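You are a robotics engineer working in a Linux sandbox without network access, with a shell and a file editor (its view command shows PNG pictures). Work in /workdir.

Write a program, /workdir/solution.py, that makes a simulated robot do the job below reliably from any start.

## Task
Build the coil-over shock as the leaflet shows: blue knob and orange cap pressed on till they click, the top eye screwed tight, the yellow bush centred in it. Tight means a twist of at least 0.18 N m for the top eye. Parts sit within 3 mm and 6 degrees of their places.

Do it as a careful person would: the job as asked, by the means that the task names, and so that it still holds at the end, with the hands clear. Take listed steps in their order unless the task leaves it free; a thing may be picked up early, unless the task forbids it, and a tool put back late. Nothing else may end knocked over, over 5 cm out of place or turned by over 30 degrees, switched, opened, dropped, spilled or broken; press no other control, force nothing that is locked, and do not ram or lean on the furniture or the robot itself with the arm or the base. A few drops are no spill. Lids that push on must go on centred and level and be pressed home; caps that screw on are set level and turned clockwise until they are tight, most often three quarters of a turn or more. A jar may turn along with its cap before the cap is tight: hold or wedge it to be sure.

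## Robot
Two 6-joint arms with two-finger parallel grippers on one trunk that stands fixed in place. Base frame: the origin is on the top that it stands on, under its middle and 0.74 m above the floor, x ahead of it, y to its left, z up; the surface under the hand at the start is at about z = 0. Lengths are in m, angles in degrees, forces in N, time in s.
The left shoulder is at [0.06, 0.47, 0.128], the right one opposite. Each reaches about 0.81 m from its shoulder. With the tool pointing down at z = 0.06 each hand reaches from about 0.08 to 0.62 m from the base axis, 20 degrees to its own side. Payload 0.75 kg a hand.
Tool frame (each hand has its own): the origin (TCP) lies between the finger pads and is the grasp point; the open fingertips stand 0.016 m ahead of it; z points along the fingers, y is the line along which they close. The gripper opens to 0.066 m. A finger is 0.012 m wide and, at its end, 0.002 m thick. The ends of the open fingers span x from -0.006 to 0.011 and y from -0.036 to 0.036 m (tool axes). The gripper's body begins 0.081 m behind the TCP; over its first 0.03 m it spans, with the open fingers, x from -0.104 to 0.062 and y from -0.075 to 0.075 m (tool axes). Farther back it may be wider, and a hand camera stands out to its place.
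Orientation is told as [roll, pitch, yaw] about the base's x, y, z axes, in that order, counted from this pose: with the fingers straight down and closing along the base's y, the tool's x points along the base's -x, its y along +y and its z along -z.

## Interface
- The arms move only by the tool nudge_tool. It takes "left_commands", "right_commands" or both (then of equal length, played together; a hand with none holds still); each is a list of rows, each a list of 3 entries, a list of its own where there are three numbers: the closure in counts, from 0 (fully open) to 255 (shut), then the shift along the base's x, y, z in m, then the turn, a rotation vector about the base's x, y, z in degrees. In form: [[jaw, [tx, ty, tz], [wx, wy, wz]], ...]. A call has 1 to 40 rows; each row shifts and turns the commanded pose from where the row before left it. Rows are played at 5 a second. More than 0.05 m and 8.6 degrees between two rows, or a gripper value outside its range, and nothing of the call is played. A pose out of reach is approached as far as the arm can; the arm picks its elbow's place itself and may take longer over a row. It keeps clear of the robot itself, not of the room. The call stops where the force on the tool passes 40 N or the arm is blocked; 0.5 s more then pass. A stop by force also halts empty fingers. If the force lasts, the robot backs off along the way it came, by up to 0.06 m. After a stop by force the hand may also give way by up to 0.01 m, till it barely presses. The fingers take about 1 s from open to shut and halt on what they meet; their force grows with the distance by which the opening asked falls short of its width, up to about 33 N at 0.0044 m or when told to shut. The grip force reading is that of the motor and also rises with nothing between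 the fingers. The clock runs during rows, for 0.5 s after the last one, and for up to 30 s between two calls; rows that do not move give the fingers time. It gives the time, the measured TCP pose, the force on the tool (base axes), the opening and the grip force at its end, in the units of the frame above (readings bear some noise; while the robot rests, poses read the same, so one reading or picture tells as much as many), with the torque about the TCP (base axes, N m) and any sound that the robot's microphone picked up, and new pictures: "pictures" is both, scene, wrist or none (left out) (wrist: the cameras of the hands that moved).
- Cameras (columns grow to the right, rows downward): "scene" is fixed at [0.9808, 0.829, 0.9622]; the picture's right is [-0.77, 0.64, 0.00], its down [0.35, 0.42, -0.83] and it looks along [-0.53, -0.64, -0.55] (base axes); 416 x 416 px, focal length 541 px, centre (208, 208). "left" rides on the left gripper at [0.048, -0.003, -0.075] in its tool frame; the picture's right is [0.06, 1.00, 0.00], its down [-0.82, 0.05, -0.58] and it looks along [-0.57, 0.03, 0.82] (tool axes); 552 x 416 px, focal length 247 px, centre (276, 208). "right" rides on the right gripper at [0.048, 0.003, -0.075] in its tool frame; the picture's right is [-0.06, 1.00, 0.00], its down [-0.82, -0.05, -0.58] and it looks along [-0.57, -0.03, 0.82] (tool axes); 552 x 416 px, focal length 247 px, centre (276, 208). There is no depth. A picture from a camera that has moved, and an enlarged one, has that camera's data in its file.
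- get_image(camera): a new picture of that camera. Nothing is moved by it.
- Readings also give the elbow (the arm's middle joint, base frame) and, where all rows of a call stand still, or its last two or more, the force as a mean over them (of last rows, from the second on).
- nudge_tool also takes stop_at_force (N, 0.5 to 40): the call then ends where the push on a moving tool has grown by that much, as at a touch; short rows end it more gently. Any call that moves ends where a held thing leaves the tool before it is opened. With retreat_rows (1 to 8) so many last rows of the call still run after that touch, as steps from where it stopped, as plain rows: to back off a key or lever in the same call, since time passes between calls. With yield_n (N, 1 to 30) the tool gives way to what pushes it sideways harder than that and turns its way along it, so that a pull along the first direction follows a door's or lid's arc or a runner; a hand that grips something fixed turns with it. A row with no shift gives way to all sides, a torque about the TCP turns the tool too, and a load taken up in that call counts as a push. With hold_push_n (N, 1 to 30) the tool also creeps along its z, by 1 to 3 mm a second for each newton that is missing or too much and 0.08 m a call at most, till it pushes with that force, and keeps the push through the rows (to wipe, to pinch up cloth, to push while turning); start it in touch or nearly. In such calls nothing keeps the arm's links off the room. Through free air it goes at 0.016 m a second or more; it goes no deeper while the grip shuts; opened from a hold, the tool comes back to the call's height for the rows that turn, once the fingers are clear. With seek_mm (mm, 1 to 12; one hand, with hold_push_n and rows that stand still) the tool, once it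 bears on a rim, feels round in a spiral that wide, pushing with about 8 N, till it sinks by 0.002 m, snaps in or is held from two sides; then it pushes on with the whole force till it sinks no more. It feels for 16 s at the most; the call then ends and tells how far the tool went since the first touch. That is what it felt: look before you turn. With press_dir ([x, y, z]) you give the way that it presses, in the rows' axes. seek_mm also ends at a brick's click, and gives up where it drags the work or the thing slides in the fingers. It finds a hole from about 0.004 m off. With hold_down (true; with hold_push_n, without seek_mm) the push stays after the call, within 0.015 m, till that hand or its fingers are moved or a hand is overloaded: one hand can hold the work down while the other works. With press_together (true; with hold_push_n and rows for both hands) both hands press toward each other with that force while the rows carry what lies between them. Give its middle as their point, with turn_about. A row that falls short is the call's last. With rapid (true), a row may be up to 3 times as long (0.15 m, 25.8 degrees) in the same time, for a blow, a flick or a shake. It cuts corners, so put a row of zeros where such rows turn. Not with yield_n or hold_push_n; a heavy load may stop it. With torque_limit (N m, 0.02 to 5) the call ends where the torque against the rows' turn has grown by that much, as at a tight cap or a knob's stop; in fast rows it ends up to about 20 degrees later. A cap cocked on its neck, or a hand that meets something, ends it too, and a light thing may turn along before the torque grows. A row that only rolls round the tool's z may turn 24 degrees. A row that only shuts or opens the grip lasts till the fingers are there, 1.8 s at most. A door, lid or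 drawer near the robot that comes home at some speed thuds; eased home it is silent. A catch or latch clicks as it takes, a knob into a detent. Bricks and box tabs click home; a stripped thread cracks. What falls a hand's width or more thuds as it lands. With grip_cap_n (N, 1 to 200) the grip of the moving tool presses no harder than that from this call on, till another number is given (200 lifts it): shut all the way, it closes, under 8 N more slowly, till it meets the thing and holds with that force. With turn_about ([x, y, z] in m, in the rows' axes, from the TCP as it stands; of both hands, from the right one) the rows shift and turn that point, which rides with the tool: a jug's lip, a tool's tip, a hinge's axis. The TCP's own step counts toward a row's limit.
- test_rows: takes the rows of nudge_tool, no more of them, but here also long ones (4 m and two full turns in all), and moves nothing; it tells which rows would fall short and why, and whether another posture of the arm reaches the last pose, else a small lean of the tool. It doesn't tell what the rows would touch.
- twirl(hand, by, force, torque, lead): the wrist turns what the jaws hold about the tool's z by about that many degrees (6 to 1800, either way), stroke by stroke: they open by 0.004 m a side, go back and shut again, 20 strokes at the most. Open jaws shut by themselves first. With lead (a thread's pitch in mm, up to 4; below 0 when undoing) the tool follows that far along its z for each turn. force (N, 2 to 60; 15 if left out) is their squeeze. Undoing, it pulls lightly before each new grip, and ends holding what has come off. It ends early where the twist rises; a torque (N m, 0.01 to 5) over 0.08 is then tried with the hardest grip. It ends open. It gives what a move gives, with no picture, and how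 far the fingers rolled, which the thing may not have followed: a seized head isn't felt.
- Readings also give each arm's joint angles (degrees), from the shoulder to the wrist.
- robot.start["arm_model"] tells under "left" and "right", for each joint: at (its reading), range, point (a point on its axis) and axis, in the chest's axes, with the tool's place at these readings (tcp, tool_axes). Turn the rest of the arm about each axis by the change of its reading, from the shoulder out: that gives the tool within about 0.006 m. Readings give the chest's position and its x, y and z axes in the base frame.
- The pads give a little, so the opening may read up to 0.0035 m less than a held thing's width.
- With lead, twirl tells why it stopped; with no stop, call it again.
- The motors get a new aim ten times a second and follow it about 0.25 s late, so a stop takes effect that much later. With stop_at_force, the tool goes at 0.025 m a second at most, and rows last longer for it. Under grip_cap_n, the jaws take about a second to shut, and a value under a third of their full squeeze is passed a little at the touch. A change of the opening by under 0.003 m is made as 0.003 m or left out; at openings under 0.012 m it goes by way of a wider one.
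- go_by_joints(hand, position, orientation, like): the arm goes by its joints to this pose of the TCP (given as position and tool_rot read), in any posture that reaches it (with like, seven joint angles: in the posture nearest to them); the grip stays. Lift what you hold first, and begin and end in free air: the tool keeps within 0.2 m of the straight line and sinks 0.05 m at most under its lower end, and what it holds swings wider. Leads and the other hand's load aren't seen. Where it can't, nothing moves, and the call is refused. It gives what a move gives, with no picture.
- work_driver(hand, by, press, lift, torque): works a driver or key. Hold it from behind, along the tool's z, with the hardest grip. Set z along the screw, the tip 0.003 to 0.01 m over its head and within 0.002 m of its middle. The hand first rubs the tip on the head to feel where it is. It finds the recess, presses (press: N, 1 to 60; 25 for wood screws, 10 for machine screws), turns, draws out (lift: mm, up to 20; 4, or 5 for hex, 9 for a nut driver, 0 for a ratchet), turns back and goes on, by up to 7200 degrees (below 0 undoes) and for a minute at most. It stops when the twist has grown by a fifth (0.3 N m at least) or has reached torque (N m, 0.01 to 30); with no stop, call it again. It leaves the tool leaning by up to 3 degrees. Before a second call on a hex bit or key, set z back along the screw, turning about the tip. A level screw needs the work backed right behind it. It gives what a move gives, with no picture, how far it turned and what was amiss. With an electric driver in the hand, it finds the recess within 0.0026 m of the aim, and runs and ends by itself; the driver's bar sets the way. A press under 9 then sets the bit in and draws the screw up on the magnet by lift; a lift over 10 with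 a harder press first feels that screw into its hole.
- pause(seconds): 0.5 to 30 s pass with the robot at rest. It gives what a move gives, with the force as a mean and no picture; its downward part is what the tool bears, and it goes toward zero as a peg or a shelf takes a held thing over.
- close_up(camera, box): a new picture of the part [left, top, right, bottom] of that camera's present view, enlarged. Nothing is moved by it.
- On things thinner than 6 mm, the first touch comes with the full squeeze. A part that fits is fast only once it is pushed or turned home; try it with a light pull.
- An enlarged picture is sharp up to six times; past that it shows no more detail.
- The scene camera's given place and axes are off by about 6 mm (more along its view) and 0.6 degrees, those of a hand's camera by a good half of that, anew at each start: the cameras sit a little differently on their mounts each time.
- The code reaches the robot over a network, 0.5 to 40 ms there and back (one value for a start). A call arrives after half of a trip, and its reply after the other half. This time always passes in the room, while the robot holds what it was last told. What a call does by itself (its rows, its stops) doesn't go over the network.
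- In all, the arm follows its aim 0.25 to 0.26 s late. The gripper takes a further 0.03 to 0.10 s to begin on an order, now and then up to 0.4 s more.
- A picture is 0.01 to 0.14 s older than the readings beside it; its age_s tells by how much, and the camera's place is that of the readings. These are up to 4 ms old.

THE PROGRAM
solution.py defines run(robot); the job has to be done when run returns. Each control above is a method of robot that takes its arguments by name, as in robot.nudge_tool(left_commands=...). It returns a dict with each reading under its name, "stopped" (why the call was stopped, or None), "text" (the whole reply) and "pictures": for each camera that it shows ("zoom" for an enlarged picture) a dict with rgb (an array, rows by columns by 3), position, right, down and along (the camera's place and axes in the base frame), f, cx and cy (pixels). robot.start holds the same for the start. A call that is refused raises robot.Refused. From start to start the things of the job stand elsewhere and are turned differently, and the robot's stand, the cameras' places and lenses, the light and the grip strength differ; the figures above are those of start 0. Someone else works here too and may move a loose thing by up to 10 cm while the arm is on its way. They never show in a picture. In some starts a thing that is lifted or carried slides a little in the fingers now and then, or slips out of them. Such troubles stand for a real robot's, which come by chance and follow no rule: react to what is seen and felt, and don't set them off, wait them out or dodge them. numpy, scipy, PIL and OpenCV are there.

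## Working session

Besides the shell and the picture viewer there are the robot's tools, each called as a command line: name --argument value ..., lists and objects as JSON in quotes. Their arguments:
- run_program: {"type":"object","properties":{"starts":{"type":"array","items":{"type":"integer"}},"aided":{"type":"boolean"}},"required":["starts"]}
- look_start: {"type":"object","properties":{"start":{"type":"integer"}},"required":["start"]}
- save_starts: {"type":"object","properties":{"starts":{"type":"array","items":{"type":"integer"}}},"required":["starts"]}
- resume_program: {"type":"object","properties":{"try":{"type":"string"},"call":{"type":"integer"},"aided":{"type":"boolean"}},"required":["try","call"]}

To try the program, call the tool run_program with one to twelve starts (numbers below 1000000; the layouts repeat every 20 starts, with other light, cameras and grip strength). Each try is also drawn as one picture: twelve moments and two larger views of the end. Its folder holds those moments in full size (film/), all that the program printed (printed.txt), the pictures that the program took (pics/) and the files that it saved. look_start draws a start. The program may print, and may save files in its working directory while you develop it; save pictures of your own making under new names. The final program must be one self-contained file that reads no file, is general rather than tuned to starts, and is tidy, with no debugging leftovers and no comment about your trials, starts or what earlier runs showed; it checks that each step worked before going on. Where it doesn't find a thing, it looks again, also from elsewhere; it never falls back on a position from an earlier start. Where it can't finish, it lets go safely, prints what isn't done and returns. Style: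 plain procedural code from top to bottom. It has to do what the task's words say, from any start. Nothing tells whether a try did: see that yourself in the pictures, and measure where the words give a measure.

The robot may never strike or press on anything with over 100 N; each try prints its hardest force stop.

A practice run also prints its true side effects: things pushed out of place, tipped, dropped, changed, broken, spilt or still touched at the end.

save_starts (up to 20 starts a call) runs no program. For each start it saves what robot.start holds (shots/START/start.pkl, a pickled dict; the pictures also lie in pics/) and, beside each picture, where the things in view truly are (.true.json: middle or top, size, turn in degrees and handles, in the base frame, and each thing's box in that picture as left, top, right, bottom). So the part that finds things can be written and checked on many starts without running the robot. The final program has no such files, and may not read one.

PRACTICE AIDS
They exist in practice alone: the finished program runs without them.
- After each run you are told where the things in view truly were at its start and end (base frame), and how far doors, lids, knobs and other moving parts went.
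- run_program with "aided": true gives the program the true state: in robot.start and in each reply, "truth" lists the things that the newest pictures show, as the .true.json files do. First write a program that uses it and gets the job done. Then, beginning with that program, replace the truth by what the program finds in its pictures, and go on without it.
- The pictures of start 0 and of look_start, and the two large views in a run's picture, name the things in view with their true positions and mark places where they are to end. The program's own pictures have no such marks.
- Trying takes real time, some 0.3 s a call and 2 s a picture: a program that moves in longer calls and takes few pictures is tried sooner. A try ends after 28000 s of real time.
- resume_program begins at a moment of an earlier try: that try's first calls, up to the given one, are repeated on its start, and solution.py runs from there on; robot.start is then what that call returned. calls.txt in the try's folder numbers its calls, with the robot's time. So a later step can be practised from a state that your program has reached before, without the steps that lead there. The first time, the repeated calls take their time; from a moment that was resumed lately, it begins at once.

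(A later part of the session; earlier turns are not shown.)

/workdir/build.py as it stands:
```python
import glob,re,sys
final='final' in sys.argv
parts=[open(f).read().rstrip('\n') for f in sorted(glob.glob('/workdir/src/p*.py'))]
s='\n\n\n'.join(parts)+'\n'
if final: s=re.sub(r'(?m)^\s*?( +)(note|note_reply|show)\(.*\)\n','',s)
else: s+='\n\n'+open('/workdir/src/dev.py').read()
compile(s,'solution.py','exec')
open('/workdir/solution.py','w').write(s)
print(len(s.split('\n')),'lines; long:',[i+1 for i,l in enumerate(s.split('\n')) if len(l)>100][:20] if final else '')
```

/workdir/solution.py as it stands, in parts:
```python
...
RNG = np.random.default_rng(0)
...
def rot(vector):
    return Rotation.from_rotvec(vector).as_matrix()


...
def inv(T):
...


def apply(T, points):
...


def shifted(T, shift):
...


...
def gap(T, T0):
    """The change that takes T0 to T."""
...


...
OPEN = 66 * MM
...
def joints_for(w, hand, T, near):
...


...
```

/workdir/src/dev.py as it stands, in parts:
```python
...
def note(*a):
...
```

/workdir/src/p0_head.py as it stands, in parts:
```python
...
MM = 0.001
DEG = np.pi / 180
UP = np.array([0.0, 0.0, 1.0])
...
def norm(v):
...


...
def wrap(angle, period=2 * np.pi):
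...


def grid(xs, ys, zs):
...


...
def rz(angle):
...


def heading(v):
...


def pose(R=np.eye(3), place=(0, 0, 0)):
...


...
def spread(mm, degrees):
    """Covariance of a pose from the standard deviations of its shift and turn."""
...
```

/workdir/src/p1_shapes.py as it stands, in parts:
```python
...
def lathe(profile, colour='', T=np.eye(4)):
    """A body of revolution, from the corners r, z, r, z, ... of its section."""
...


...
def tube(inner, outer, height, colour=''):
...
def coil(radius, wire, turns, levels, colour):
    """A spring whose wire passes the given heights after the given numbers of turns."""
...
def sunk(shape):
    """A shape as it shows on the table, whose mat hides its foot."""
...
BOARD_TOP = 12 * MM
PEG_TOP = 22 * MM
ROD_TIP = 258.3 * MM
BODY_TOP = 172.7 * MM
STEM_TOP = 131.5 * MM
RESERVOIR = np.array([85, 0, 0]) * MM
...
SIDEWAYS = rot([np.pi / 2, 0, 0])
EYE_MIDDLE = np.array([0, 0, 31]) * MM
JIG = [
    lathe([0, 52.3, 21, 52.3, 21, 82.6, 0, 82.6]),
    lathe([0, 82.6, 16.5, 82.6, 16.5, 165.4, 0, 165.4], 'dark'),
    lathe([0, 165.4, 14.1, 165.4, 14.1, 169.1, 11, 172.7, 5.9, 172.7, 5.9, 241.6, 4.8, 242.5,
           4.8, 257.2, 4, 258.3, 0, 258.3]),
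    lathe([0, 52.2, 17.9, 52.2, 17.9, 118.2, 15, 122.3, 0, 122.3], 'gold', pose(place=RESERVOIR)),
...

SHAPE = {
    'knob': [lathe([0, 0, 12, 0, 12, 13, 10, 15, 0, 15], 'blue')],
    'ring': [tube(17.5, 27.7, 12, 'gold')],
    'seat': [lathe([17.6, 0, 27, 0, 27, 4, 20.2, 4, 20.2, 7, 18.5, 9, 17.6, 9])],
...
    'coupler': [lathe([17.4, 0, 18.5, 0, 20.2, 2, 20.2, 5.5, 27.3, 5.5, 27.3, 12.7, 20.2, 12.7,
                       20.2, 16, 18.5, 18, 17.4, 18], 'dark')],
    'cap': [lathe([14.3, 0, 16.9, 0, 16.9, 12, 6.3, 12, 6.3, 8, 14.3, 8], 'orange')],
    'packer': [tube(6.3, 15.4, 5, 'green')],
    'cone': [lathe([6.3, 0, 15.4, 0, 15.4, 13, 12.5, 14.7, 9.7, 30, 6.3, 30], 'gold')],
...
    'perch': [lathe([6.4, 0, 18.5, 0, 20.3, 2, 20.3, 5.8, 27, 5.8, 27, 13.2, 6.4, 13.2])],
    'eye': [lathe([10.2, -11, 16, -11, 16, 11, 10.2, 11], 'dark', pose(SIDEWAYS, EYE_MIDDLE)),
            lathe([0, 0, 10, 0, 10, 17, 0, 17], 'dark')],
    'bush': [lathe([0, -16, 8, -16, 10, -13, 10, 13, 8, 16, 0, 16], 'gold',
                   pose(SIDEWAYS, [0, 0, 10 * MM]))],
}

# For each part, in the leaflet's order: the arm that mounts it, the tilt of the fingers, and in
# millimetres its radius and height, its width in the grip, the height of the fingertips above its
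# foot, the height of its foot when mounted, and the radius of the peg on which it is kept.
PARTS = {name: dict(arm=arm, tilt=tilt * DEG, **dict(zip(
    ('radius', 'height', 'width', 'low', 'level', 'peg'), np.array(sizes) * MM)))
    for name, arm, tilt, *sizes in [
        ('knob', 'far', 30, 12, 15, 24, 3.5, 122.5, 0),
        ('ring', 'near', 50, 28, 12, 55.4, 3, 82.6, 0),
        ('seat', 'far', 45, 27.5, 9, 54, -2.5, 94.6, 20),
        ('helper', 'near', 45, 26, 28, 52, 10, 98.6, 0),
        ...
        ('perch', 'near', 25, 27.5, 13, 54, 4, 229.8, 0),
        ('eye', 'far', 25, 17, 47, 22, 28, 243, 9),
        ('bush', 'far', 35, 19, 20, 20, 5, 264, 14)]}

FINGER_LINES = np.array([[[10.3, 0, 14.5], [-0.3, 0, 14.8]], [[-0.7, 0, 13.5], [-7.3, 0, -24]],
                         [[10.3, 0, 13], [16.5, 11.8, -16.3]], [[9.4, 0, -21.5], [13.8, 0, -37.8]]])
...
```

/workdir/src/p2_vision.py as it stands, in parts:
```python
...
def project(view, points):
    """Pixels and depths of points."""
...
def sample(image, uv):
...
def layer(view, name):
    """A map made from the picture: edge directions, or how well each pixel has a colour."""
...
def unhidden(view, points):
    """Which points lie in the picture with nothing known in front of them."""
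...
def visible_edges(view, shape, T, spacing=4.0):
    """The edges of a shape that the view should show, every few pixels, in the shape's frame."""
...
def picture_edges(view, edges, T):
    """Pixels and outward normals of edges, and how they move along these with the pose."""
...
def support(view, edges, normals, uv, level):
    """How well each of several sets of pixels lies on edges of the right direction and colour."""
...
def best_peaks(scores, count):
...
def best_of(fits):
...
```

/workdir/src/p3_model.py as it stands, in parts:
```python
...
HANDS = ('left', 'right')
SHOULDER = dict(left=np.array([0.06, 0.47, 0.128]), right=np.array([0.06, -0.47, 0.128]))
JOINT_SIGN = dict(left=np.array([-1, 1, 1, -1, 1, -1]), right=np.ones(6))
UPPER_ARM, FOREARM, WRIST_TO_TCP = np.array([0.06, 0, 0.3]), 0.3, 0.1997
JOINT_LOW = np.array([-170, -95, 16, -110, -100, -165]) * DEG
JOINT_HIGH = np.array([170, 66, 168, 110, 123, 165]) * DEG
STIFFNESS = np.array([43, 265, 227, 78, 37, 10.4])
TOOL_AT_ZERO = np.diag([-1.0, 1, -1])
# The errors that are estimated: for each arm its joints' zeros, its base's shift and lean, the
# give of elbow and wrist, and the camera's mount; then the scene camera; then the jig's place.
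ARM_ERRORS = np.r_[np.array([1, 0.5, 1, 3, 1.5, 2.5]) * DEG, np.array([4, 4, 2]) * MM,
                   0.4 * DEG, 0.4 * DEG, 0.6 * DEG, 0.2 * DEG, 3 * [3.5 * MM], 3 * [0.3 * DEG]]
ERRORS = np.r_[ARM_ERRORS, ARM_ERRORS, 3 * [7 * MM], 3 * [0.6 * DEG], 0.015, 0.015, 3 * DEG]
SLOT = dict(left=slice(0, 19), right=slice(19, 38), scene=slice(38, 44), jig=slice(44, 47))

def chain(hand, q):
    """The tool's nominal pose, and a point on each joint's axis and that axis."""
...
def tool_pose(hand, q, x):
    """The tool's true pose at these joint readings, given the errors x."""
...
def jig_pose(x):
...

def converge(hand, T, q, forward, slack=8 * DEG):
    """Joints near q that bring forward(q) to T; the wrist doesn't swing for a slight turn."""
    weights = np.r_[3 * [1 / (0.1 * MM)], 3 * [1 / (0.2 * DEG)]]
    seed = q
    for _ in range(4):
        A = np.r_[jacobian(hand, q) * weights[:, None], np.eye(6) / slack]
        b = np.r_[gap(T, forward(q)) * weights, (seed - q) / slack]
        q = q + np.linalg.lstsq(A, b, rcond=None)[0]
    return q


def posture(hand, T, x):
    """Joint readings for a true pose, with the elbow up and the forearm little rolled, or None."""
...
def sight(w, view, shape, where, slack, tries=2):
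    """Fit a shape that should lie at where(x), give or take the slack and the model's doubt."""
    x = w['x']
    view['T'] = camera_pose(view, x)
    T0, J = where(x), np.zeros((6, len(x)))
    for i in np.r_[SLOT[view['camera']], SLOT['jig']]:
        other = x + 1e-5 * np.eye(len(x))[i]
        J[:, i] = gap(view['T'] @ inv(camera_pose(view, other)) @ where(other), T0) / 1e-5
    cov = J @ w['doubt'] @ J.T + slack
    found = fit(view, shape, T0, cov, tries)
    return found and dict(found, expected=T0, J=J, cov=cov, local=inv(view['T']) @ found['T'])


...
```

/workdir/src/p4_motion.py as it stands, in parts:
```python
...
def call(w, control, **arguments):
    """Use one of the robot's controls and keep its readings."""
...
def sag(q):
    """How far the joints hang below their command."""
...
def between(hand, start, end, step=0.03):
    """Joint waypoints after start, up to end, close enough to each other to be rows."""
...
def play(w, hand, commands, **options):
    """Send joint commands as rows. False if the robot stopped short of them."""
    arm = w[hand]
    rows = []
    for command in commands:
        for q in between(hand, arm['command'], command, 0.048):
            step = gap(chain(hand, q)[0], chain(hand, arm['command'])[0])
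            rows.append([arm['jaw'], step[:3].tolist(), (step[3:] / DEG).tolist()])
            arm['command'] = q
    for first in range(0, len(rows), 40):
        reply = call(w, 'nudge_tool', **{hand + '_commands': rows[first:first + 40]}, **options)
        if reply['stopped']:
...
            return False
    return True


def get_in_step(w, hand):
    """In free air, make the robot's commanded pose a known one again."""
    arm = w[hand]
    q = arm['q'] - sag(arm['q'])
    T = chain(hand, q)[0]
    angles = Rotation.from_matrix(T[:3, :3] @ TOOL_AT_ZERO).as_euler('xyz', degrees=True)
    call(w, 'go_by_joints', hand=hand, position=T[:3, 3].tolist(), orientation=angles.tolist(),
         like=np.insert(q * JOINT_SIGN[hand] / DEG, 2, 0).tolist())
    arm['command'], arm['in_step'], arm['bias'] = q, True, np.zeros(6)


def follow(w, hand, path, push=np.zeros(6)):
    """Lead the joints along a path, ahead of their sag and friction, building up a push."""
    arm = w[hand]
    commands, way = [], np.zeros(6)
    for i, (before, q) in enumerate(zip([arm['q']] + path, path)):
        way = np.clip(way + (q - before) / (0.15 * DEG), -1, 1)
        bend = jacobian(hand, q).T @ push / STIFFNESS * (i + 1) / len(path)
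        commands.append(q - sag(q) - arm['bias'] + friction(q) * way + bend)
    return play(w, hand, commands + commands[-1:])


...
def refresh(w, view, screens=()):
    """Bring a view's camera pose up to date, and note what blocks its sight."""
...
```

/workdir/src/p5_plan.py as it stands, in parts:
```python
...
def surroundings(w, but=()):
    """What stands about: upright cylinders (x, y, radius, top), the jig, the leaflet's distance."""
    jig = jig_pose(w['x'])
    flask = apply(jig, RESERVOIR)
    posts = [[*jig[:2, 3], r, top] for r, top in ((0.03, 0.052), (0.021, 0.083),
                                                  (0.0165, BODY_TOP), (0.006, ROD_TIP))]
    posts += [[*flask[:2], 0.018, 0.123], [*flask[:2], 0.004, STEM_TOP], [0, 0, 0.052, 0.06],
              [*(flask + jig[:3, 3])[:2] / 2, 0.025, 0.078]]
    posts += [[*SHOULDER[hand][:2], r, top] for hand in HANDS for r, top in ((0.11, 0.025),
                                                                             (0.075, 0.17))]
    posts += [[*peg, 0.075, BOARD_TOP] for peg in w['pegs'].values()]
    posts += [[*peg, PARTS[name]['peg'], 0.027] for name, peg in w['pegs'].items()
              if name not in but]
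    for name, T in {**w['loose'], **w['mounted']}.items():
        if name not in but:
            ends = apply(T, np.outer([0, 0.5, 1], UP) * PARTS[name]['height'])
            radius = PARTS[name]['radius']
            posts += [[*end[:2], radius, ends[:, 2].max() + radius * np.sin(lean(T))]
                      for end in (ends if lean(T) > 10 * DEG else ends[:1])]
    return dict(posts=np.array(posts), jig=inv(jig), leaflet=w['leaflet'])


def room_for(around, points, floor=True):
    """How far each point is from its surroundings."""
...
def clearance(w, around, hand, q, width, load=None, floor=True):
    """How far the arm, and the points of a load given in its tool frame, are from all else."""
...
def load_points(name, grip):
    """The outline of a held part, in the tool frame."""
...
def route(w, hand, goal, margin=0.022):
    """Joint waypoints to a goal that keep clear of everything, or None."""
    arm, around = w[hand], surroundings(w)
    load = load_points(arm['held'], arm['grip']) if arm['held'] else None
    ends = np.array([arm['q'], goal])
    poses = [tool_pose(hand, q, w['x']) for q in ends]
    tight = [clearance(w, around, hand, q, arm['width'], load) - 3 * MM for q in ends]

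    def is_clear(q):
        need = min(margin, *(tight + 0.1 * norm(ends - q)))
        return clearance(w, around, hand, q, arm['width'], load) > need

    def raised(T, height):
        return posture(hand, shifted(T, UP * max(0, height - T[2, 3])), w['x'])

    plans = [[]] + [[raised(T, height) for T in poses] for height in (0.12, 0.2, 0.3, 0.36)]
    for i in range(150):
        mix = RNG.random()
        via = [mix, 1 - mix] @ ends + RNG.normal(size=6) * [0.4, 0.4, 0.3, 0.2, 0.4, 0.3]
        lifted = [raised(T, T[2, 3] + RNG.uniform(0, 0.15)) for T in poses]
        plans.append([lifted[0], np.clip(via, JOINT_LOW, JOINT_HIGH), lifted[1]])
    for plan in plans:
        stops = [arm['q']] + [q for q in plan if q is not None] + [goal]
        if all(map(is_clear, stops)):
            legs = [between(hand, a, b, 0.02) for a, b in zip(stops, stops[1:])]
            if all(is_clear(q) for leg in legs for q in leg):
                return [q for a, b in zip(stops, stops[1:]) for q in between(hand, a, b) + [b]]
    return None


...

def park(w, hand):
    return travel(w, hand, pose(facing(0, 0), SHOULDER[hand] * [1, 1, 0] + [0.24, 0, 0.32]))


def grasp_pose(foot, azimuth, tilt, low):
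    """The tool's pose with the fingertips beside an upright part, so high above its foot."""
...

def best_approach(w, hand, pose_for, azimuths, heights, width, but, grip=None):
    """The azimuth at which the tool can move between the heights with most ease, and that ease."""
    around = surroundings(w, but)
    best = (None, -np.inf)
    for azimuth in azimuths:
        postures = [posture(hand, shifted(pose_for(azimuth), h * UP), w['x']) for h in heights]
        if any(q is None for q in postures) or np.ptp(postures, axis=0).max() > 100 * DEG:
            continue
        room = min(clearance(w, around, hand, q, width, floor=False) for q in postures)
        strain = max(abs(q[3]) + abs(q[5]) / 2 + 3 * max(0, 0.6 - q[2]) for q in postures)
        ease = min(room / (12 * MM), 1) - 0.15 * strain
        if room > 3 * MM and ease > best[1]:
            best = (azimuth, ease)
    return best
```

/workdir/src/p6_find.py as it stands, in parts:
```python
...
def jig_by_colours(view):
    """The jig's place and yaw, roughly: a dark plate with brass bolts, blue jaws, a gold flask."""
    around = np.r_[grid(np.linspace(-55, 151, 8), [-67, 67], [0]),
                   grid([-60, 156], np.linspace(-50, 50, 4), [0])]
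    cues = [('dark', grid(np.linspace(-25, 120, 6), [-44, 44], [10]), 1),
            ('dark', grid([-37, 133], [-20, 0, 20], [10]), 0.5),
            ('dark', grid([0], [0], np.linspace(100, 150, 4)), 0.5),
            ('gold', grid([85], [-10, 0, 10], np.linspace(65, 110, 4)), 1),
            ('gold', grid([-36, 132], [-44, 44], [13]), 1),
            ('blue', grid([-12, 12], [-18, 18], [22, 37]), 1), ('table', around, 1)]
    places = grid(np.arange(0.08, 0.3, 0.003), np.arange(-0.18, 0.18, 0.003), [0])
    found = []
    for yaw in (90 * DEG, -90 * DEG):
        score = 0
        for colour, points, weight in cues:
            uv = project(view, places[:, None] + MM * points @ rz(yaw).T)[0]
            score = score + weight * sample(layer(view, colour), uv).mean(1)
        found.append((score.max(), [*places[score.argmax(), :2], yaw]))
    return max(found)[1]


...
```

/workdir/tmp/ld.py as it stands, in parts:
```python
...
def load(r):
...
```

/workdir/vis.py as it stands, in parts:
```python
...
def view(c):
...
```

View /workdir/tmp/m0.png

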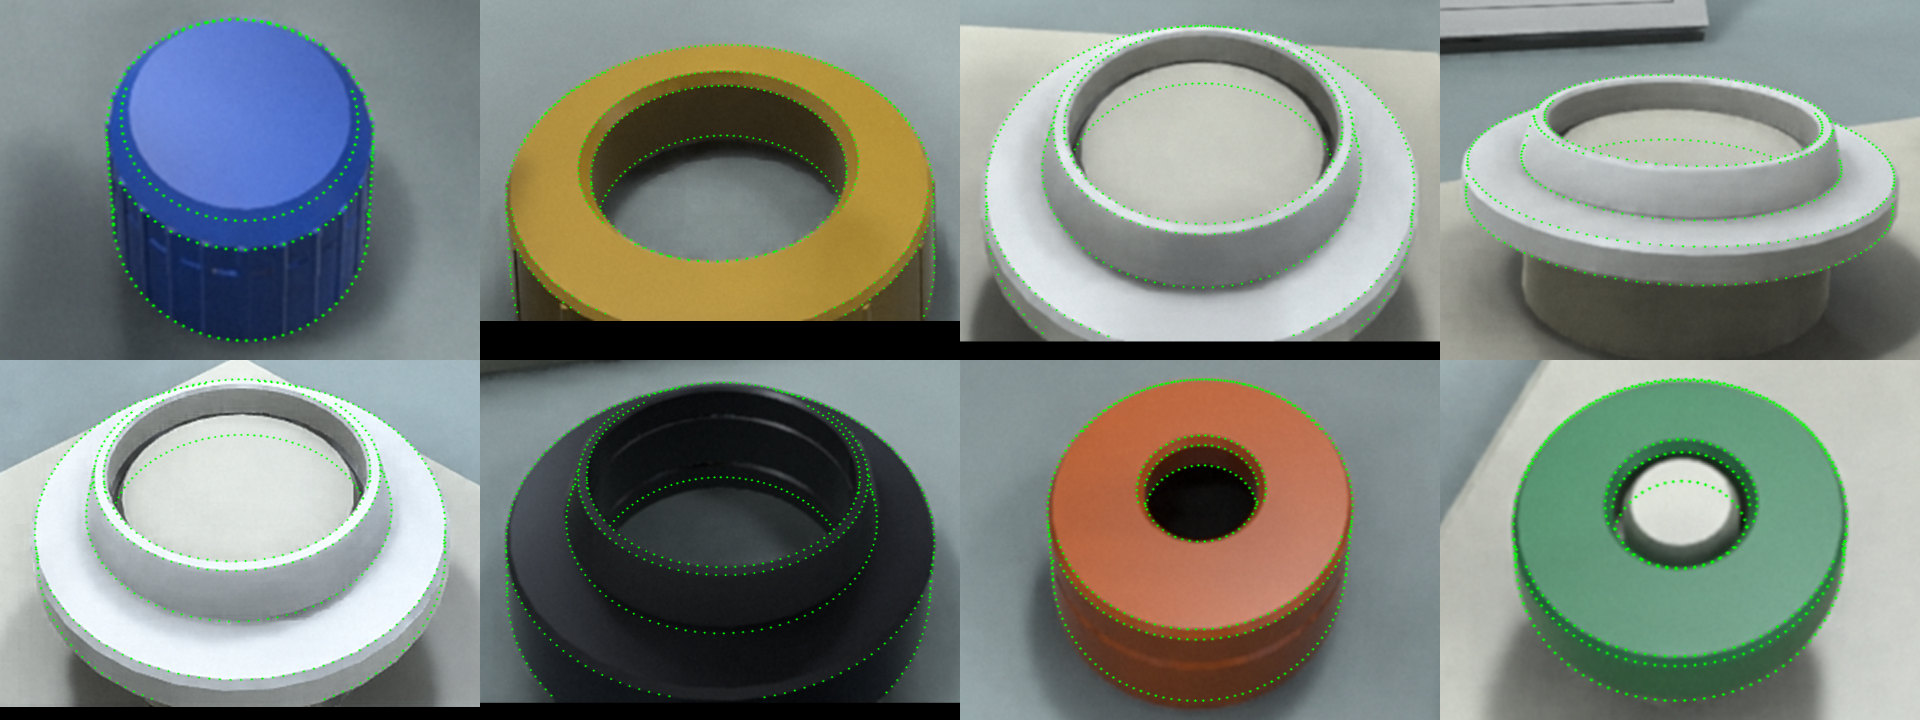

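```bash
cd /workdir && python3 - <<'E'
p='/workdir/src/p1_shapes.py'; s=open(p).read()
a=s.index("SHAPE = {"); b=s.index("# For each part, in the leaflet")
s=s[:a]+'''SHAPE = {
    'knob': [lathe([0, 0, 12, 0, 12, 13, 9.7, 15, 0, 15], 'blue')],
    'ring': [lathe([18.8, 0, 27.9, 0, 27.9, 11.3, 27.3, 12, 18.8, 12, 17.3, 10.5, 17.3, 1.5],
                   'gold')],
    'seat': [lathe([17.6, 0, 26.8, 0, 27.5, 0.7, 27.5, 3.3, 26.8, 4, 20.4, 4, 18.8, 9, 17.6, 9])],
    'helper': [coil(23, 2.37, [0, 0.85, 2.65, 3.5], [2.3, 5.3, 22.6, 25.6], 'blue')],
    'coupler': [lathe([17.7, 0, 18.8, 0, 20.4, 5, 27.5, 5.5, 27.5, 12.5, 20.4, 13, 18.8, 18,
                       17.7, 18], 'dark')],
    'cap': [lathe([14.3, 0, 16.9, 0, 16.9, 11.4, 16.3, 12, 7.2, 12, 6.4, 11.3, 6.4, 8, 14.3, 8],
                  'orange')],
    'packer': [lathe([6.4, 0, 15.5, 0, 15.5, 4.4, 15, 5, 7.2, 5, 6.4, 4.2], 'green')],
    'cone': [lathe([6.3, 0, 15.3, 0, 15.3, 14.4, 12.3, 15.4, 9.9, 30, 6.3, 30], 'gold')],
    'spring': [coil(24, 3, [0, 0.85, 6.15, 7], [3, 7, 95, 99], 'red')],
    'perch': [lathe([6.3, 0, 18.8, 0, 20.4, 5, 27.5, 5.5, 27.5, 12.3, 26.8, 13, 7.2, 13, 6.3, 12])],
    'eye': [lathe([10.6, -10, 16, -10, 16, 10, 10.6, 10], 'dark', pose(SIDEWAYS, EYE_MIDDLE)),
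            lathe([0, 0, 11, 0, 11, 16.5, 0, 16.5], 'dark')],
    'bush': [lathe([4.5, -16, 8.4, -16, 10, -13.5, 10, 13.5, 8.4, 16, 4.5, 16], 'gold',
                   pose(SIDEWAYS, [0, 0, 10 * MM]))],
}

# Parts that aren't round: a round stand-in to search with, and the yaws in which they can stand.
STAND_IN = {'helper': ([tube(21, 25, 26, 'blue')], np.arange(0, 360, 60) * DEG),
            'spring': ([tube(21, 26, 100, 'red')], np.arange(0, 360, 45) * DEG),
            'eye': ([tube(0, 13, 45, 'dark')], np.arange(0, 180, 30) * DEG),
            'bush': ([tube(0, 13, 17, 'gold')], np.arange(0, 180, 30) * DEG)}

'''+s[b:]
s=s.replace("('eye', 'far', 25, 17, 47, 22, 28, 243, 9)","('eye', 'far', 25, 17, 47, 20, 28, 243, 9)")
open(p,'w').write(s)

p='/workdir/src/p4_motion.py'; s=open(p).read()
a=s.index("def get_in_step"); b=s.index("def follow")
s=s[:a]+'''def swing(w, hand, q):
    """Go to a posture by the joints, through free air. False if that was refused or stopped."""
    arm = w[hand]
    command = q - sag(q)
    T = chain(hand, command)[0]
    angles = Rotation.from_matrix(T[:3, :3] @ TOOL_AT_ZERO).as_euler('xyz', degrees=True)
    try:
        reply = call(w, 'go_by_joints', hand=hand, position=T[:3, 3].tolist(),
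                     orientation=angles.tolist(),
                     like=np.insert(command * JOINT_SIGN[hand] / DEG, 2, 0).tolist())
    except w['robot'].Refused as refusal:
        note('REFUSED', refusal)
        return False
    arm['command'], arm['bias'] = command, np.zeros(6)
    return not reply['stopped']


'''+s[b:]
s=s.replace("""        if reply['stopped']:
            arm['command'], arm['in_step'] = arm['q'] - sag(arm['q']), False
""","""        if reply['stopped']:
            arm['command'] = arm['q'] - sag(arm['q'])
""")
open(p,'w').write(s)

p='/workdir/src/p5_plan.py'; s=open(p).read()
s=s.replace("tight + 0.1 * norm","tight + 0.015 * norm").replace("range(150)","range(400)")
s=s.replace("((0.11, 0.025),\n                                                                             (0.075, 0.17))","((0.11, 0.025),\n                                                                             (0.085, 0.18))")
a=s.index("            legs = [between"); b=s.index("def park")
s=s[:a]+'''            legs = list(zip(stops, stops[1:]))
            if all(is_clear(q) for a, b in legs for q in between(hand, a, b, 0.02)):
                return [q for a, b in legs if abs(b - a).max() > DEG or b is goal
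                        for q in np.linspace(a, b, int(abs(b - a).max() / (50 * DEG)) + 2)[1:]]
    return None


def travel(w, hand, T):
    """Take the tool to a pose in free air. False if there is no way or it was stopped."""
    goal = posture(hand, T, w['x'])
    path = None if goal is None else route(w, hand, goal)
    note('travel', hand, T[:3, 3], 'NO WAY' if path is None else (len(path), goal / DEG))
    return path is not None and all(swing(w, hand, q) for q in path)


'''+s[b:]
s=s.replace('"""Joint waypoints to a goal that keep clear of everything, or None."""','"""Postures that lead to a goal clear of everything, or None."""')
open(p,'w').write(s)

p='/workdir/src/p6_find.py'; s=open(p).read()
s+='''

def rough_map(view, shape, places):
    """How well a round shape matches the view at each place of a grid; 0 where it is hidden."""
    scores = np.zeros(places.shape[:2])
    top = UP * shape[0]['profile'][:, 1].max()
    seen = unhidden(view, (places + top).reshape(-1, 3)).reshape(scores.shape)
    colour = shape[0]['colour']
    tinted = seen
    if colour:
        near = cv2.dilate(layer(view, colour), np.ones((21, 21)))
        tinted = seen & (sample(near, project(view, places + top)[0]) > 0.4)
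    for i, j in grid(range(0, len(places), 20), range(0, places.shape[1], 20), [0])[:, :2]:
        tile = np.s_[int(i):int(i) + 20, int(j):int(j) + 20]
        feet = places[tile][tinted[tile]]
        if len(feet):
            T = pose(place=feet[norm(feet - feet.mean(0)).argmin()])
            edges = visible_edges(dict(view, screens=[]), shape, T)
            if len(edges['points']) > 10:
                uv = project(view, feet[:, None] + edges['points'])[0]
                normals = picture_edges(view, edges, T)[1]
                scores[tile][tinted[tile]] = support(view, edges, normals, uv, 'coarse')
    return np.where(seen, scores - 0.2, 0)


def sight_standing(w, view, name, T, doubt, yaws=None):
    """Fit a part that stands upright near T, turned by one of the yaws."""
    shape = sunk(SHAPE[name]) if T[2, 3] < MM else SHAPE[name]
    slack = spread([doubt, doubt, 0.4], [0.4, 0.4, 18 if name in STAND_IN else 0.01])
    starts = [T] if yaws is None else [pose(rz(yaw), T[:3, 3]) for yaw in yaws]
    return best_of(sight(w, view, shape, lambda x: start, slack, 1) for start in starts)


def search(w, name, views, levels):
    """The pose of a loose part that the views agree on best, and their score for it."""
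    proxy, yaws = STAND_IN.get(name, (SHAPE[name], None))
    around = surroundings(w, [name])
    around['posts'] = around['posts'][around['posts'][:, 3] > BOARD_TOP]
    peaks = []
    for level in levels:
        xs, ys = np.arange(-0.12, 0.44, 0.004), np.arange(-0.5, 0.5, 0.004)
        places = grid(xs, ys, [level]).reshape(len(xs), len(ys), 3)
        scores = sum(rough_map(view, proxy, places) for view in views)
        for i, j in zip(*best_peaks(scores, 12)):
            if room_for(dict(around, leaflet=1), places[i, j:j + 1] + 2 * MM * UP, False) > 8 * MM:
                peaks.append((scores[i, j], places[i, j]))
    best = (None, 0)
    peaks.sort(key=lambda peak: -peak[0])
    for rough, foot in peaks[:3]:
        if rough < 0.6 * peaks[0][0]:
            break
        middle = foot[None] + UP * PARTS[name]['height'] / 2
        good = [view for view in views if unhidden(view, middle)[0]]
        good.sort(key=lambda view: norm(view['T'][:3, 3] - foot) / view['f'])
        fits = [sight_standing(w, view, name, pose(place=foot), 4, yaws) for view in good[:3]]
        fits = sorted(filter(None, fits), key=lambda found: -found['rank'])[:2]
        score = np.mean([found['rank'] for found in fits]) if fits else 0
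        note('  candidate', name, foot, rough, score, [round(f['score'], 2) for f in fits])
        if score > best[1]:
            T = fits[0]['T']
            best = (pose(rz(heading(T[:3, 0])), [*T[:2, 3], foot[2]]), score)
    return best
'''
open(p,'w').write(s)
E
python3 build.py; cat > tmp/t10.py <<'E'
exec(open('/workdir/tmp/ld.py').read())
import time
LAY=pickle.load(open('/workdir/tmp/layouts.pkl','rb'))
def truth(s,name):
    L=LAY[s%20]['things']
    return [t for n, t in L.items() if n.split()[-1] == name and n != 'helper spring' or n == 'helper spring' and name == 'helper'][0]
if __name__=='__main__':
  for r in sys.argv[1:]:
    d=load(r); w=d['w']; w['loose']={}; w['pegs']={}; w['mounted']={}; w['leaflet']=.15
    views=[refresh(w,v,[(JIG,jig_pose(w['x']))]) for v in d['views']]
    for name in ['spring','cap','packer','ring','helper','knob','bush','cone','coupler','eye','perch','seat']:
        t0=time.time(); T,sc=search(w,name,views,[PEG_TOP*(PARTS[name]['peg']>0)])
        t=truth(int(r.split('start')[1]),name)
        print(name,round(sc,2),None if T is None else ((T[:2,3]-t['centre'][:2])*1e3,round(wrap(heading(T[:3,0])/DEG-t['yaw'],360))),round(time.time()-t0,1))
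        if T is not None: w['loose'][name]=T
E
python3 tmp/t10.py 014_start10 014_start3
```

```text
1191 lines; long: 
   0.0 c0   candidate spring [ 0.05 -0.28  0.  ] 5.6846 1.421 [np.float64(0.81), np.float64(0.71)]
spring 1.42 (array([0.37, 1.41]), -5) 2.8
   0.0 c0   candidate cap [0.24 0.03 0.  ] 8.7089 1.5487 [np.float64(0.87), np.float64(0.8)]
cap 1.55 (array([0.03, 1.27]), -117) 1.3
   0.0 c0   candidate packer [0.15 0.16 0.02] 6.7999 1.5469 [np.float64(0.77), np.float64(0.76)]
packer 1.55 (array([-0.06,  1.33]), -93) 1.1
   0.0 c0   candidate ring [ 0.26 -0.31  0.  ] 8.1412 1.6041 [np.float64(0.85), np.float64(0.83)]
ring 1.6 (array([1.14, 0.28]), -120) 1.8
   0.0 c0   candidate helper [ 0.14 -0.2   0.  ] 6.8797 1.5647 [np.float64(0.8), np.float64(0.8)]
helper 1.56 (array([0.32, 0.95]), -64) 1.6
   0.0 c0   candidate knob [ 0.14 -0.3   0.  ] 5.4608 1.7328 [np.float64(0.91), np.float64(0.9)]
knob 1.73 (array([-0.29,  0.79]), -75) 1.1
   0.0 c0   candidate bush [0.13 0.26 0.02] 6.2432 1.5148 [np.float64(0.76), np.float64(0.76)]
bush 1.51 (array([-0.45, -0.24]), -1) 1.6
   0.0 c0   candidate cone [ 0.19 -0.4   0.  ] 4.2732 1.419 [np.float64(0.84), np.float64(0.75)]
   0.0 c0   candidate cone [ 0.24 -0.3   0.  ] 3.7109 0.6665 [np.float64(0.39), np.float64(0.35)]
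   0.0 c0   candidate cone [ 0.38 -0.03  0.  ] 2.6132 0.4761 [np.float64(0.21), np.float64(0.17)]
cone 1.42 (array([0.85, 0.29]), -76) 1.7
   0.0 c0   candidate coupler [0.23 0.28 0.  ] 7.7253 1.5365 [np.float64(0.87), np.float64(0.82)]
coupler 1.54 (array([0.06, 0.2 ]), -73) 2.2
   0.0 c0   candidate eye [0.05 0.26 0.02] 4.1707 1.43 [np.float64(0.76), np.float64(0.72)]
   0.0 c0   candidate eye [ 0.09 -0.05  0.02] 3.0659 0.8792 [np.float64(0.53), np.float64(0.41)]
eye 1.43 (array([0.48, 1.44]), -2) 2.4
   0.0 c0   candidate perch [ 0.26 -0.31  0.  ] 3.9732 1.0918 [np.float64(0.73), np.float64(0.61)]
   0.0 c0   candidate perch [ 0.28 -0.18  0.  ] 3.6487 1.2709 [np.float64(0.85), np.float64(0.8)]
   0.0 c0   candidate perch [0.07 0.16 0.  ] 3.0721 0.9565 [np.float64(0.61), np.float64(0.59)]
perch 1.27 (array([1.34, 1.86]), -87) 2.5
   0.0 c0   candidate seat [0.07 0.16 0.02] 3.9819 1.0689 [np.float64(0.73), np.float64(0.63)]
   0.0 c0   candidate seat [ 0.25 -0.31  0.02] 2.9521 1.1478 [np.float64(0.73), np.float64(0.64)]
seat 1.15 (array([ 181.1 , -471.18]), -93) 2.6
   0.0 c0   candidate spring [0.31 0.27 0.  ] 6.4319 1.4137 [np.float64(0.83), np.float64(0.8)]
spring 1.41 (array([2.28, 1.58]), 6) 2.7
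   0.0 c0   candidate cap [ 0.03 -0.13  0.  ] 8.3055 1.6863 [np.float64(0.89), np.float64(0.91)]
cap 1.69 (array([0.59, 4.33]), 94) 1.2
   0.0 c0   candidate packer [ 0.18 -0.13  0.02] 6.3914 1.566 [np.float64(0.82), np.float64(0.86)]
packer 1.57 (array([1.09, 2.47]), 81) 1.0
   0.0 c0   candidate ring [0.17 0.22 0.  ] 10.0356 1.5895 [np.float64(0.8), np.float64(0.84)]
ring 1.59 (array([1.2 , 3.15]), 54) 1.6
   0.0 c0   candidate helper [0.28 0.12 0.  ] 10.4349 1.5408 [np.float64(0.85), np.float64(0.77)]
helper 1.54 (array([2.13, 2.04]), 140) 1.6
   0.0 c0   candidate knob [0.07 0.18 0.  ] 9.2744 1.6794 [np.float64(0.93), np.float64(0.88)]
knob 1.68 (array([1.44, 3.35]), 115) 1.1
   0.0 c0   candidate bush [ 0.2  -0.23  0.02] 6.9007 1.5736 [np.float64(0.86), np.float64(0.82)]
   0.0 c0   candidate bush [0.19 0.41 0.02] 4.7471 1.0613 [np.float64(0.59), np.float64(0.59)]
bush 1.57 (array([-0.47,  2.52]), 179) 2.0
   0.0 c0   candidate cone [0.19 0.42 0.  ] 5.8235 1.4054 [np.float64(0.81), np.float64(0.74)]
   0.0 c0   candidate cone [0.16 0.21 0.  ] 4.2852 0.6493 [np.float64(0.37), np.float64(0.36)]
   0.0 c0   candidate cone [0.18 0.21 0.  ] 3.5269 0.6528 [np.float64(0.33), np.float64(0.35)]
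cone 1.41 (array([2.76, 2.56]), 126) 1.6
   0.0 c0   candidate coupler [0.17 0.22 0.  ] 5.0641 1.103 [np.float64(0.67), np.float64(0.66)]
   0.0 c0   candidate coupler [ 0.   -0.23  0.  ] 4.3818 1.6023 [np.float64(0.91), np.float64(0.9)]
coupler 1.6 (array([0.32, 2.17]), 123) 2.4
   0.0 c0   candidate eye [ 0.28 -0.21  0.02] 6.2818 1.5371 [np.float64(0.85), np.float64(0.84)]
   0.0 c0   candidate eye [ 0.39 -0.12  0.02] 5.1472 0.9536 [np.float64(0.55), np.float64(0.53)]
   0.0 c0   candidate eye [ 0.4  -0.08  0.02] 4.3383 0.8904 [np.float64(0.65), np.float64(0.48)]
eye 1.54 (array([0.43, 1.32]), 177) 2.8
   0.0 c0   candidate perch [0.17 0.22 0.  ] 4.8425 1.118 [np.float64(0.71), np.float64(0.68)]
perch 1.12 (array([  3.81, -97.23]), 104) 2.3
   0.0 c0   candidate seat [ 0.25 -0.12  0.02] 3.5925 0.9962 [np.float64(0.64), np.float64(0.55)]
   0.0 c0   candidate seat [0.16 0.21 0.02] 3.5029 1.0756 [np.float64(0.68), np.float64(0.62)]
seat 1.08 (array([-78.76, 340.6 ]), 81) 2.6
```

```bash
cd /workdir && python3 - <<'E'
import re
def sub(f,a,b,n=1):
    p='/workdir/src/'+f; s=open(p).read(); assert a in s,(f,a); open(p,'w').write(s.replace(a,b) if n==0 else s.replace(a,b,n))
sub('p1_shapes.py',"'seat': [lathe([17.6, 0, 26.8, 0, 27.5, 0.7, 27.5, 3.3, 26.8, 4, 20.4, 4, 18.8, 9, 17.6, 9])],","'seat': [lathe([17.6, 0, 26.8, 0, 27.5, 0.7, 27.5, 3.3, 26.8, 4, 20.4, 4, 18.8, 9, 17.6, 9],\n                   'pale')],")
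sub('p1_shapes.py',"7.2, 13, 6.3, 12])],","7.2, 13, 6.3, 12],\n                    'pale')],")
sub('p6_find.py',"('table', around, 1)","('pale', around, 1)")
p='/workdir/src/p1_shapes.py'; s=open(p).read()
a=s.index("        ('knob', 'far'"); b=s.index("FINGER_LINES =")
s=s[:a]+'''        ('knob', 'far', 30, 12, 15, 24, 4, 122.5, 0),
        ('ring', 'near', 50, 28, 12, 55.8, 3, 82.6, 0),
        ('seat', 'far', 45, 27.5, 9, 55, -2.5, 94.6, 20),
        ('helper', 'near', 45, 26, 28, 52, 10, 98.6, 0),
        ('coupler', 'far', 45, 27.5, 18, 55, 5.5, 121.6, 0),
        ('cap', 'far', 35, 17, 12, 34, 3, 165.4, 0),
        ('packer', 'far', 35, 15.5, 5, 31, -2, 177.4, 9),
        ('cone', 'near', 35, 15.5, 30, 31, 4, 182.4, 0),
        ('spring', 'near', 30, 27.5, 102, 55, 78, 134.6, 0),
        ('perch', 'near', 25, 27.5, 13, 55, 5.5, 231.6, 0),
        ('eye', 'far', 25, 17, 47, 20, 28, 244.6, 9),
        ('bush', 'far', 35, 19, 20, 20, 5, 265.6, 14)]}

'''+s[b:]
open(p,'w').write(s)

sub('p3_model.py',"""# give of elbow and wrist, and the camera's mount; then the scene camera; then the jig's place.""",
"""# give of elbow and wrist, and the camera's mount; then the scene camera, the jig's place, and
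# how the part that is held sits in the fingers.""")
sub('p3_model.py',"""ERRORS = np.r_[ARM_ERRORS, ARM_ERRORS, 3 * [7 * MM], 3 * [0.6 * DEG], 0.015, 0.015, 3 * DEG]
SLOT = dict(left=slice(0, 19), right=slice(19, 38), scene=slice(38, 44), jig=slice(44, 47))""",
"""ERRORS = np.r_[ARM_ERRORS, ARM_ERRORS, 3 * [7 * MM], 3 * [0.6 * DEG], 0.015, 0.015, 3 * DEG,
               np.zeros(6)]
SLOT = dict(left=slice(0, 19), right=slice(19, 38), scene=slice(38, 44), jig=slice(44, 47),
            grip=slice(47, 53))""")
sub('p3_model.py',"""    for i in np.r_[SLOT[view['camera']], SLOT['jig']]:""","""    for i in range(len(x)) if view['camera'] == 'scene' else np.r_[SLOT[view['camera']], 44:53]:""")
sub('p3_model.py','''def converge(''','''def grip_pose(arm, x):
    """The held part's pose in the tool frame."""
    slip = x[SLOT['grip']]
    return arm['grip'] @ pose(rot(slip[3:]), slip[:3])


def converge(''')
sub('p5_plan.py',"load_points(arm['held'], arm['grip'])","load_points(arm['held'], grip_pose(arm, w['x']))")
sub('p5_plan.py',"""                                                  (0.0165, BODY_TOP), (0.006, ROD_TIP))]""","""                                                  (0.0165, 0.166), (0.013, BODY_TOP),
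                                                  (0.006, ROD_TIP))]""")
p='/workdir/src/p5_plan.py'; s=open(p).read()
s=s[:s.index("def best_approach")]+'''def backed(T, distance, up=0.0):
    """A tool pose drawn back along the fingers, and raised."""
    return shifted(T, up * UP - distance * T[:3, 2])


def room_along(w, around, hand, poses, width):
    """The tool's clearance at each pose of a series, as far as the arm can follow them; and how
    awkward its posture gets."""
    q = posture(hand, poses[0], w['x'])
    rooms, strain = [], 0
    for T in poses if q is not None else []:
        before, q = q, joints_for(w, hand, T, q)
        miss = gap(T, tool_pose(hand, q, w['x']))
        if (norm(miss[:3]) > MM or norm(miss[3:]) > 1.5 * DEG or abs(q - before).max() > 30 * DEG
                or (q < JOINT_LOW).any() or (q > JOINT_HIGH).any()):
            break
        rooms.append(clearance(w, around, hand, q, width, floor=False))
        strain = max(strain, abs(q[3]) + abs(q[5]) / 2 + 3 * max(0, 0.7 - q[2]))
    return np.r_[rooms, np.full(len(poses) - len(rooms), -1.0)], strain


def opening_for(name):
    return min(OPEN, PARTS[name]['width'] + 0.022)


def plan_grasp(w, hand, name, T, tilt):
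    """The easiest way to take a part that stands at T, or to set it down there, or None."""
    around = surroundings(w, [name])
    low = max(PARTS[name]['low'], MM - T[2, 3])
    azimuths = heading(T[:3, 3] - SHOULDER[hand]) + np.arange(-165, 166, 11) * DEG
    if name in ('eye', 'bush'):
        azimuths = heading(T[:3, 0]) + np.array([0, np.pi]) + (name == 'bush') * np.pi / 2
    plans = []
    for azimuth in azimuths:
        grasp = grasp_pose(T[:3, 3], azimuth, tilt, low)
        poses = [backed(grasp, 0.04, 0.005), backed(grasp, 0.02), grasp, backed(grasp, 0, 0.03)]
        rooms, strain = room_along(w, around, hand, poses, opening_for(name))
        if rooms.min() > 3 * MM:
            ease = min(rooms.min() / 0.012, 1) - 0.15 * strain + RNG.normal() * 0.02
            plans.append(dict(hand=hand, azimuth=azimuth, tilt=tilt, low=low, ease=ease))
    return max(plans, key=lambda plan: plan['ease'], default=None)


def plan_staging(w, name):
    """A grasp for a part that its arm can't take well where it stands, a free place on the table
    where it can, and how to set it down there. None if there is no such way."""
    part, start = PARTS[name], w['loose'][name]
    taker = w[part['arm']]
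    spots = grid(np.arange(0, 0.335, 0.03), np.arange(-0.39, 0.4, 0.03), [0])
    room = room_for(surroundings(w, [name]), spots - 0.05 * UP, False) - part['radius']
    for hand in sorted(HANDS, key=lambda hand: norm(start[:3, 3] - SHOULDER[hand])):
        awkward = sum(abs(norm(spots - SHOULDER[h]) - 0.38) for h in (hand, taker))
        order = np.argsort(awkward - 2 * np.minimum(room, 0.06))
        for tilt in np.array([25, 10, 40, -5, -25]) * DEG:
            take = plan_grasp(w, hand, name, start, tilt)
            for spot in spots[order[room[order] > 0.02]][:25] if take and take['ease'] > 0.3 else []:
                T = pose(start[:3, :3], spot)
                again = plan_grasp(w, taker, name, T, part['tilt'])
                put = again and again['ease'] > 0.6 and plan_grasp(w, hand, name, T, tilt)
                if put and put['ease'] > 0.5:
                    return take, spot, put
    return None


def place_of(w, name, level=None):
    """Where a part's foot belongs on the jig, or a point on that axis."""
    foot = RESERVOIR * (name == 'knob') + UP * (PARTS[name]['level'] if level is None else level)
    return apply(jig_pose(w['x']), foot)


def plan_descent(w, hand, name, top, tilt, low):
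    """The azimuth in which the hand can lower a part from the top level, and to which level."""
    around = surroundings(w, [name])
    end = PARTS[name]['level'] + max(0, -low)
    levels = end + (top - end) * np.linspace(1, 0, 16) ** 1.5
    radial = heading(place_of(w, name) - SHOULDER[hand])
    plans = []
    for azimuth in radial + np.arange(-90, 91, 10) * DEG:
        poses = [grasp_pose(place_of(w, name, level), azimuth, tilt, low) for level in levels]
        rooms, strain = room_along(w, around, hand, poses, PARTS[name]['width'] + 0.011)
        count = np.argmin(np.r_[rooms, 0] > 4 * MM)
        if count:
            cost = (levels[count - 1] - end) / 0.03 + 0.3 * strain - min(rooms[:count].min(), 0.008) * 50
            plans.append((cost, azimuth, levels[count - 1]))
    return min(plans)[1:] if plans else (None, None)
'''
open(p,'w').write(s)
sub('p3_model.py',"np.array([-170, -95, 16, -110, -100, -165])","np.array([-170, -95, 16, -150, -100, -165])")
sub('p3_model.py',"np.array([170, 66, 168, 110, 123, 165])","np.array([170, 66, 168, 150, 123, 165])")
sub('p6_find.py',"""    around = surroundings(w, [name])
    around['posts'] = around['posts'][around['posts'][:, 3] > BOARD_TOP]
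""","""    around = dict(surroundings(dict(w, pegs={}), [name]), leaflet=1)
""")
sub('p6_find.py',"""            if room_for(dict(around, leaflet=1), places[i, j:j + 1] + 2 * MM * UP, False) > 8 * MM:""",
"""            if room_for(around, places[i, j:j + 1] * [1, 1, 0], False) > 4 * MM + level:""".replace("4 * MM + level","4 * MM"))
E
python3 build.py; cat > tmp/t11.py <<'E'
exec(open('/workdir/tmp/t10.py').read().split("if __name__")[0])
import solution
def world(s):
    L=LAY[s]; w=dict(x=np.zeros(len(ERRORS)),loose={},mounted={},pegs={})
    facing_=L['things']['leaflet']['centre'][0]>0.2 if 'leaflet' in L['things'] else False
    facing_=s in (1,2,3,5,7,8,11,12,13,15,18,19)
    w['x'][SLOT['jig']]=[*L['post'],-np.pi/2 if facing_ else np.pi/2]
    w['near'],w['far']=HANDS if facing_ else HANDS[::-1]
    for name in PARTS:
        t=truth(s,name); w['loose'][name]=pose(rz(t['yaw']*DEG),[*t['centre'][:2],PEG_TOP*(PARTS[name]['peg']>0)])
        if PARTS[name]['peg']: w['pegs'][name]=w['loose'][name][:2,3]
    w['leaflet']=max(0.15,0.06+max(apply(inv(jig_pose(w['x'])),T[:3,3])[1] for T in w['loose'].values()))
    return w
if __name__=='__main__':
  for s in range(int(sys.argv[1]),int(sys.argv[2])):
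    w=world(s); out=[]
    for name,part in PARTS.items():
        hand=w[part['arm']]; g=plan_grasp(w,hand,name,w['loose'][name],part['tilt'])
        o=name[:3]+':'
        if g and g['ease']>0.3: o+='%.1f/%d'%(g['ease'],wrap(g['azimuth']-heading(w['loose'][name][:3,3]-SHOULDER[hand]))/DEG)
        else:
            st=plan_staging(w,name); o+='NONE' if not st else 'S%s%d'%(st[0]['hand'][0],st[0]['tilt']/DEG)
        if name!='bush':
            az,lv=plan_descent(w,hand,name,(STEM_TOP if name=='knob' else ROD_TIP)+0.01,part['tilt'],part['low'])
            if az is None: o+='(NO)'
            else:
                off=wrap(az-heading(place_of(w,name)-SHOULDER[hand]))/DEG; d=(lv-part['level'])*1e3
                if abs(off)>1 or d>3: o+='(%d,%d)'%(round(off),d)
        del w['loose'][name]; w['mounted'][name]=pose(place=place_of(w,name)); out.append(o)
    print(s,' '.join(out),flush=True)
E
export OMP_NUM_THREADS=1; (python3 tmp/t11.py 10 20 > tmp/h.txt &) ; time python3 tmp/t11.py 0 10; sleep 5; cat tmp/h.txt
```

```text
1273 lines; long: 
0 kno:Sr25 rin:0.8/132 sea:0.3/-99(0,17) hel:0.8/110 cou:0.8/-143 cap:1.0/0 pac:0.6/0(0,6) con:0.8/109 spr:1.0/0 per:0.8/109 eye:0.5/12(NO) bus:0.8/80
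1 kno:0.9/32 rin:0.8/109 sea:0.3/-121(0,17) hel:1.0/0 cou:Sr-25 cap:Sr25 pac:0.6/0(0,6) con:0.8/-143 spr:1.0/0 per:1.0/0 eye:0.8/60 bus:0.7/138
2 kno:Sl25 rin:0.4/109 sea:0.3/153(0,17) hel:0.6/33 cou:0.7/-110 cap:0.8/-99 pac:0.6/0(0,6) con:Sl-5 spr:1.0/0 per:0.8/-33 eye:0.8/48 bus:0.7/-55
3 kno:0.8/0 rin:0.7/88 sea:0.3/153(0,17) hel:0.4/153 cou:0.8/132 cap:1.0/0 pac:0.6/0(0,6) con:Sl-5 spr:1.0/0 per:0.8/-98 eye:0.8/50(NO) bus:0.7/129
4 kno:Sr25 rin:0.8/99 sea:0.3/-143(0,17) hel:0.6/55 cou:0.8/-143 cap:0.9/0 pac:0.6/0(0,6) con:0.8/-132 spr:1.0/0 per:0.8/143 eye:Sl10(NO) bus:0.7/-119
10 kno:Sr25 rin:0.8/-143 sea:0.3/-99(0,17) hel:0.7/99 cou:0.8/-121 cap:0.9/0 pac:0.6/0(0,6) con:0.6/132 spr:0.8/-77 per:1.0/0 eye:0.7/5(NO) bus:0.7/-106
11 kno:Sl25 rin:0.8/121 sea:0.3/-132(0,17) hel:1.0/0 cou:0.6/121 cap:1.0/0 pac:0.4/-143(0,6) con:1.0/0 spr:1.0/0 per:1.0/0 eye:0.8/-98 bus:Sr10
12 kno:Sl25 rin:0.7/-132 sea:0.4/-121(0,17) hel:0.7/54 cou:Sr-25 cap:0.8/-132 pac:0.6/0(0,6) con:0.7/-76 spr:1.0/0 per:1.0/0 eye:0.8/62 bus:0.8/143
13 kno:Sl25 rin:0.7/121 sea:0.3/-143(0,17) hel:0.7/88 cou:Sr-5 cap:1.0/0 pac:0.6/0(0,6) con:0.8/-143 spr:1.0/0 per:1.0/0 eye:Sr10 bus:0.7/85Traceback (most recent call last):
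  File "/workdir/tmp/t11.py", line 16, in <module>
    w=world(s); out=[]
  File "/workdir/tmp/t11.py", line 10, in world
    t=truth(s,name); w['loose'][name]=pose(rz(t['yaw']*DEG),[*t['centre'][:2],PEG_TOP*(PARTS[name]['peg']>0)])
  File "<string>", line 6, in truth
IndexError: list index out of range
Traceback (most recent call last):
  File "/workdir/tmp/t11.py", line 16, in <module>
    w=world(s); out=[]
  File "/workdir/tmp/t11.py", line 10, in world
    t=truth(s,name); w['loose'][name]=pose(rz(t['yaw']*DEG),[*t['centre'][:2],PEG_TOP*(PARTS[name]['peg']>0)])
  File "<string>", line 6, in truth
IndexError: list index out of range

real	0m33.919s
user	0m33.784s
sys	0m0.020s
```

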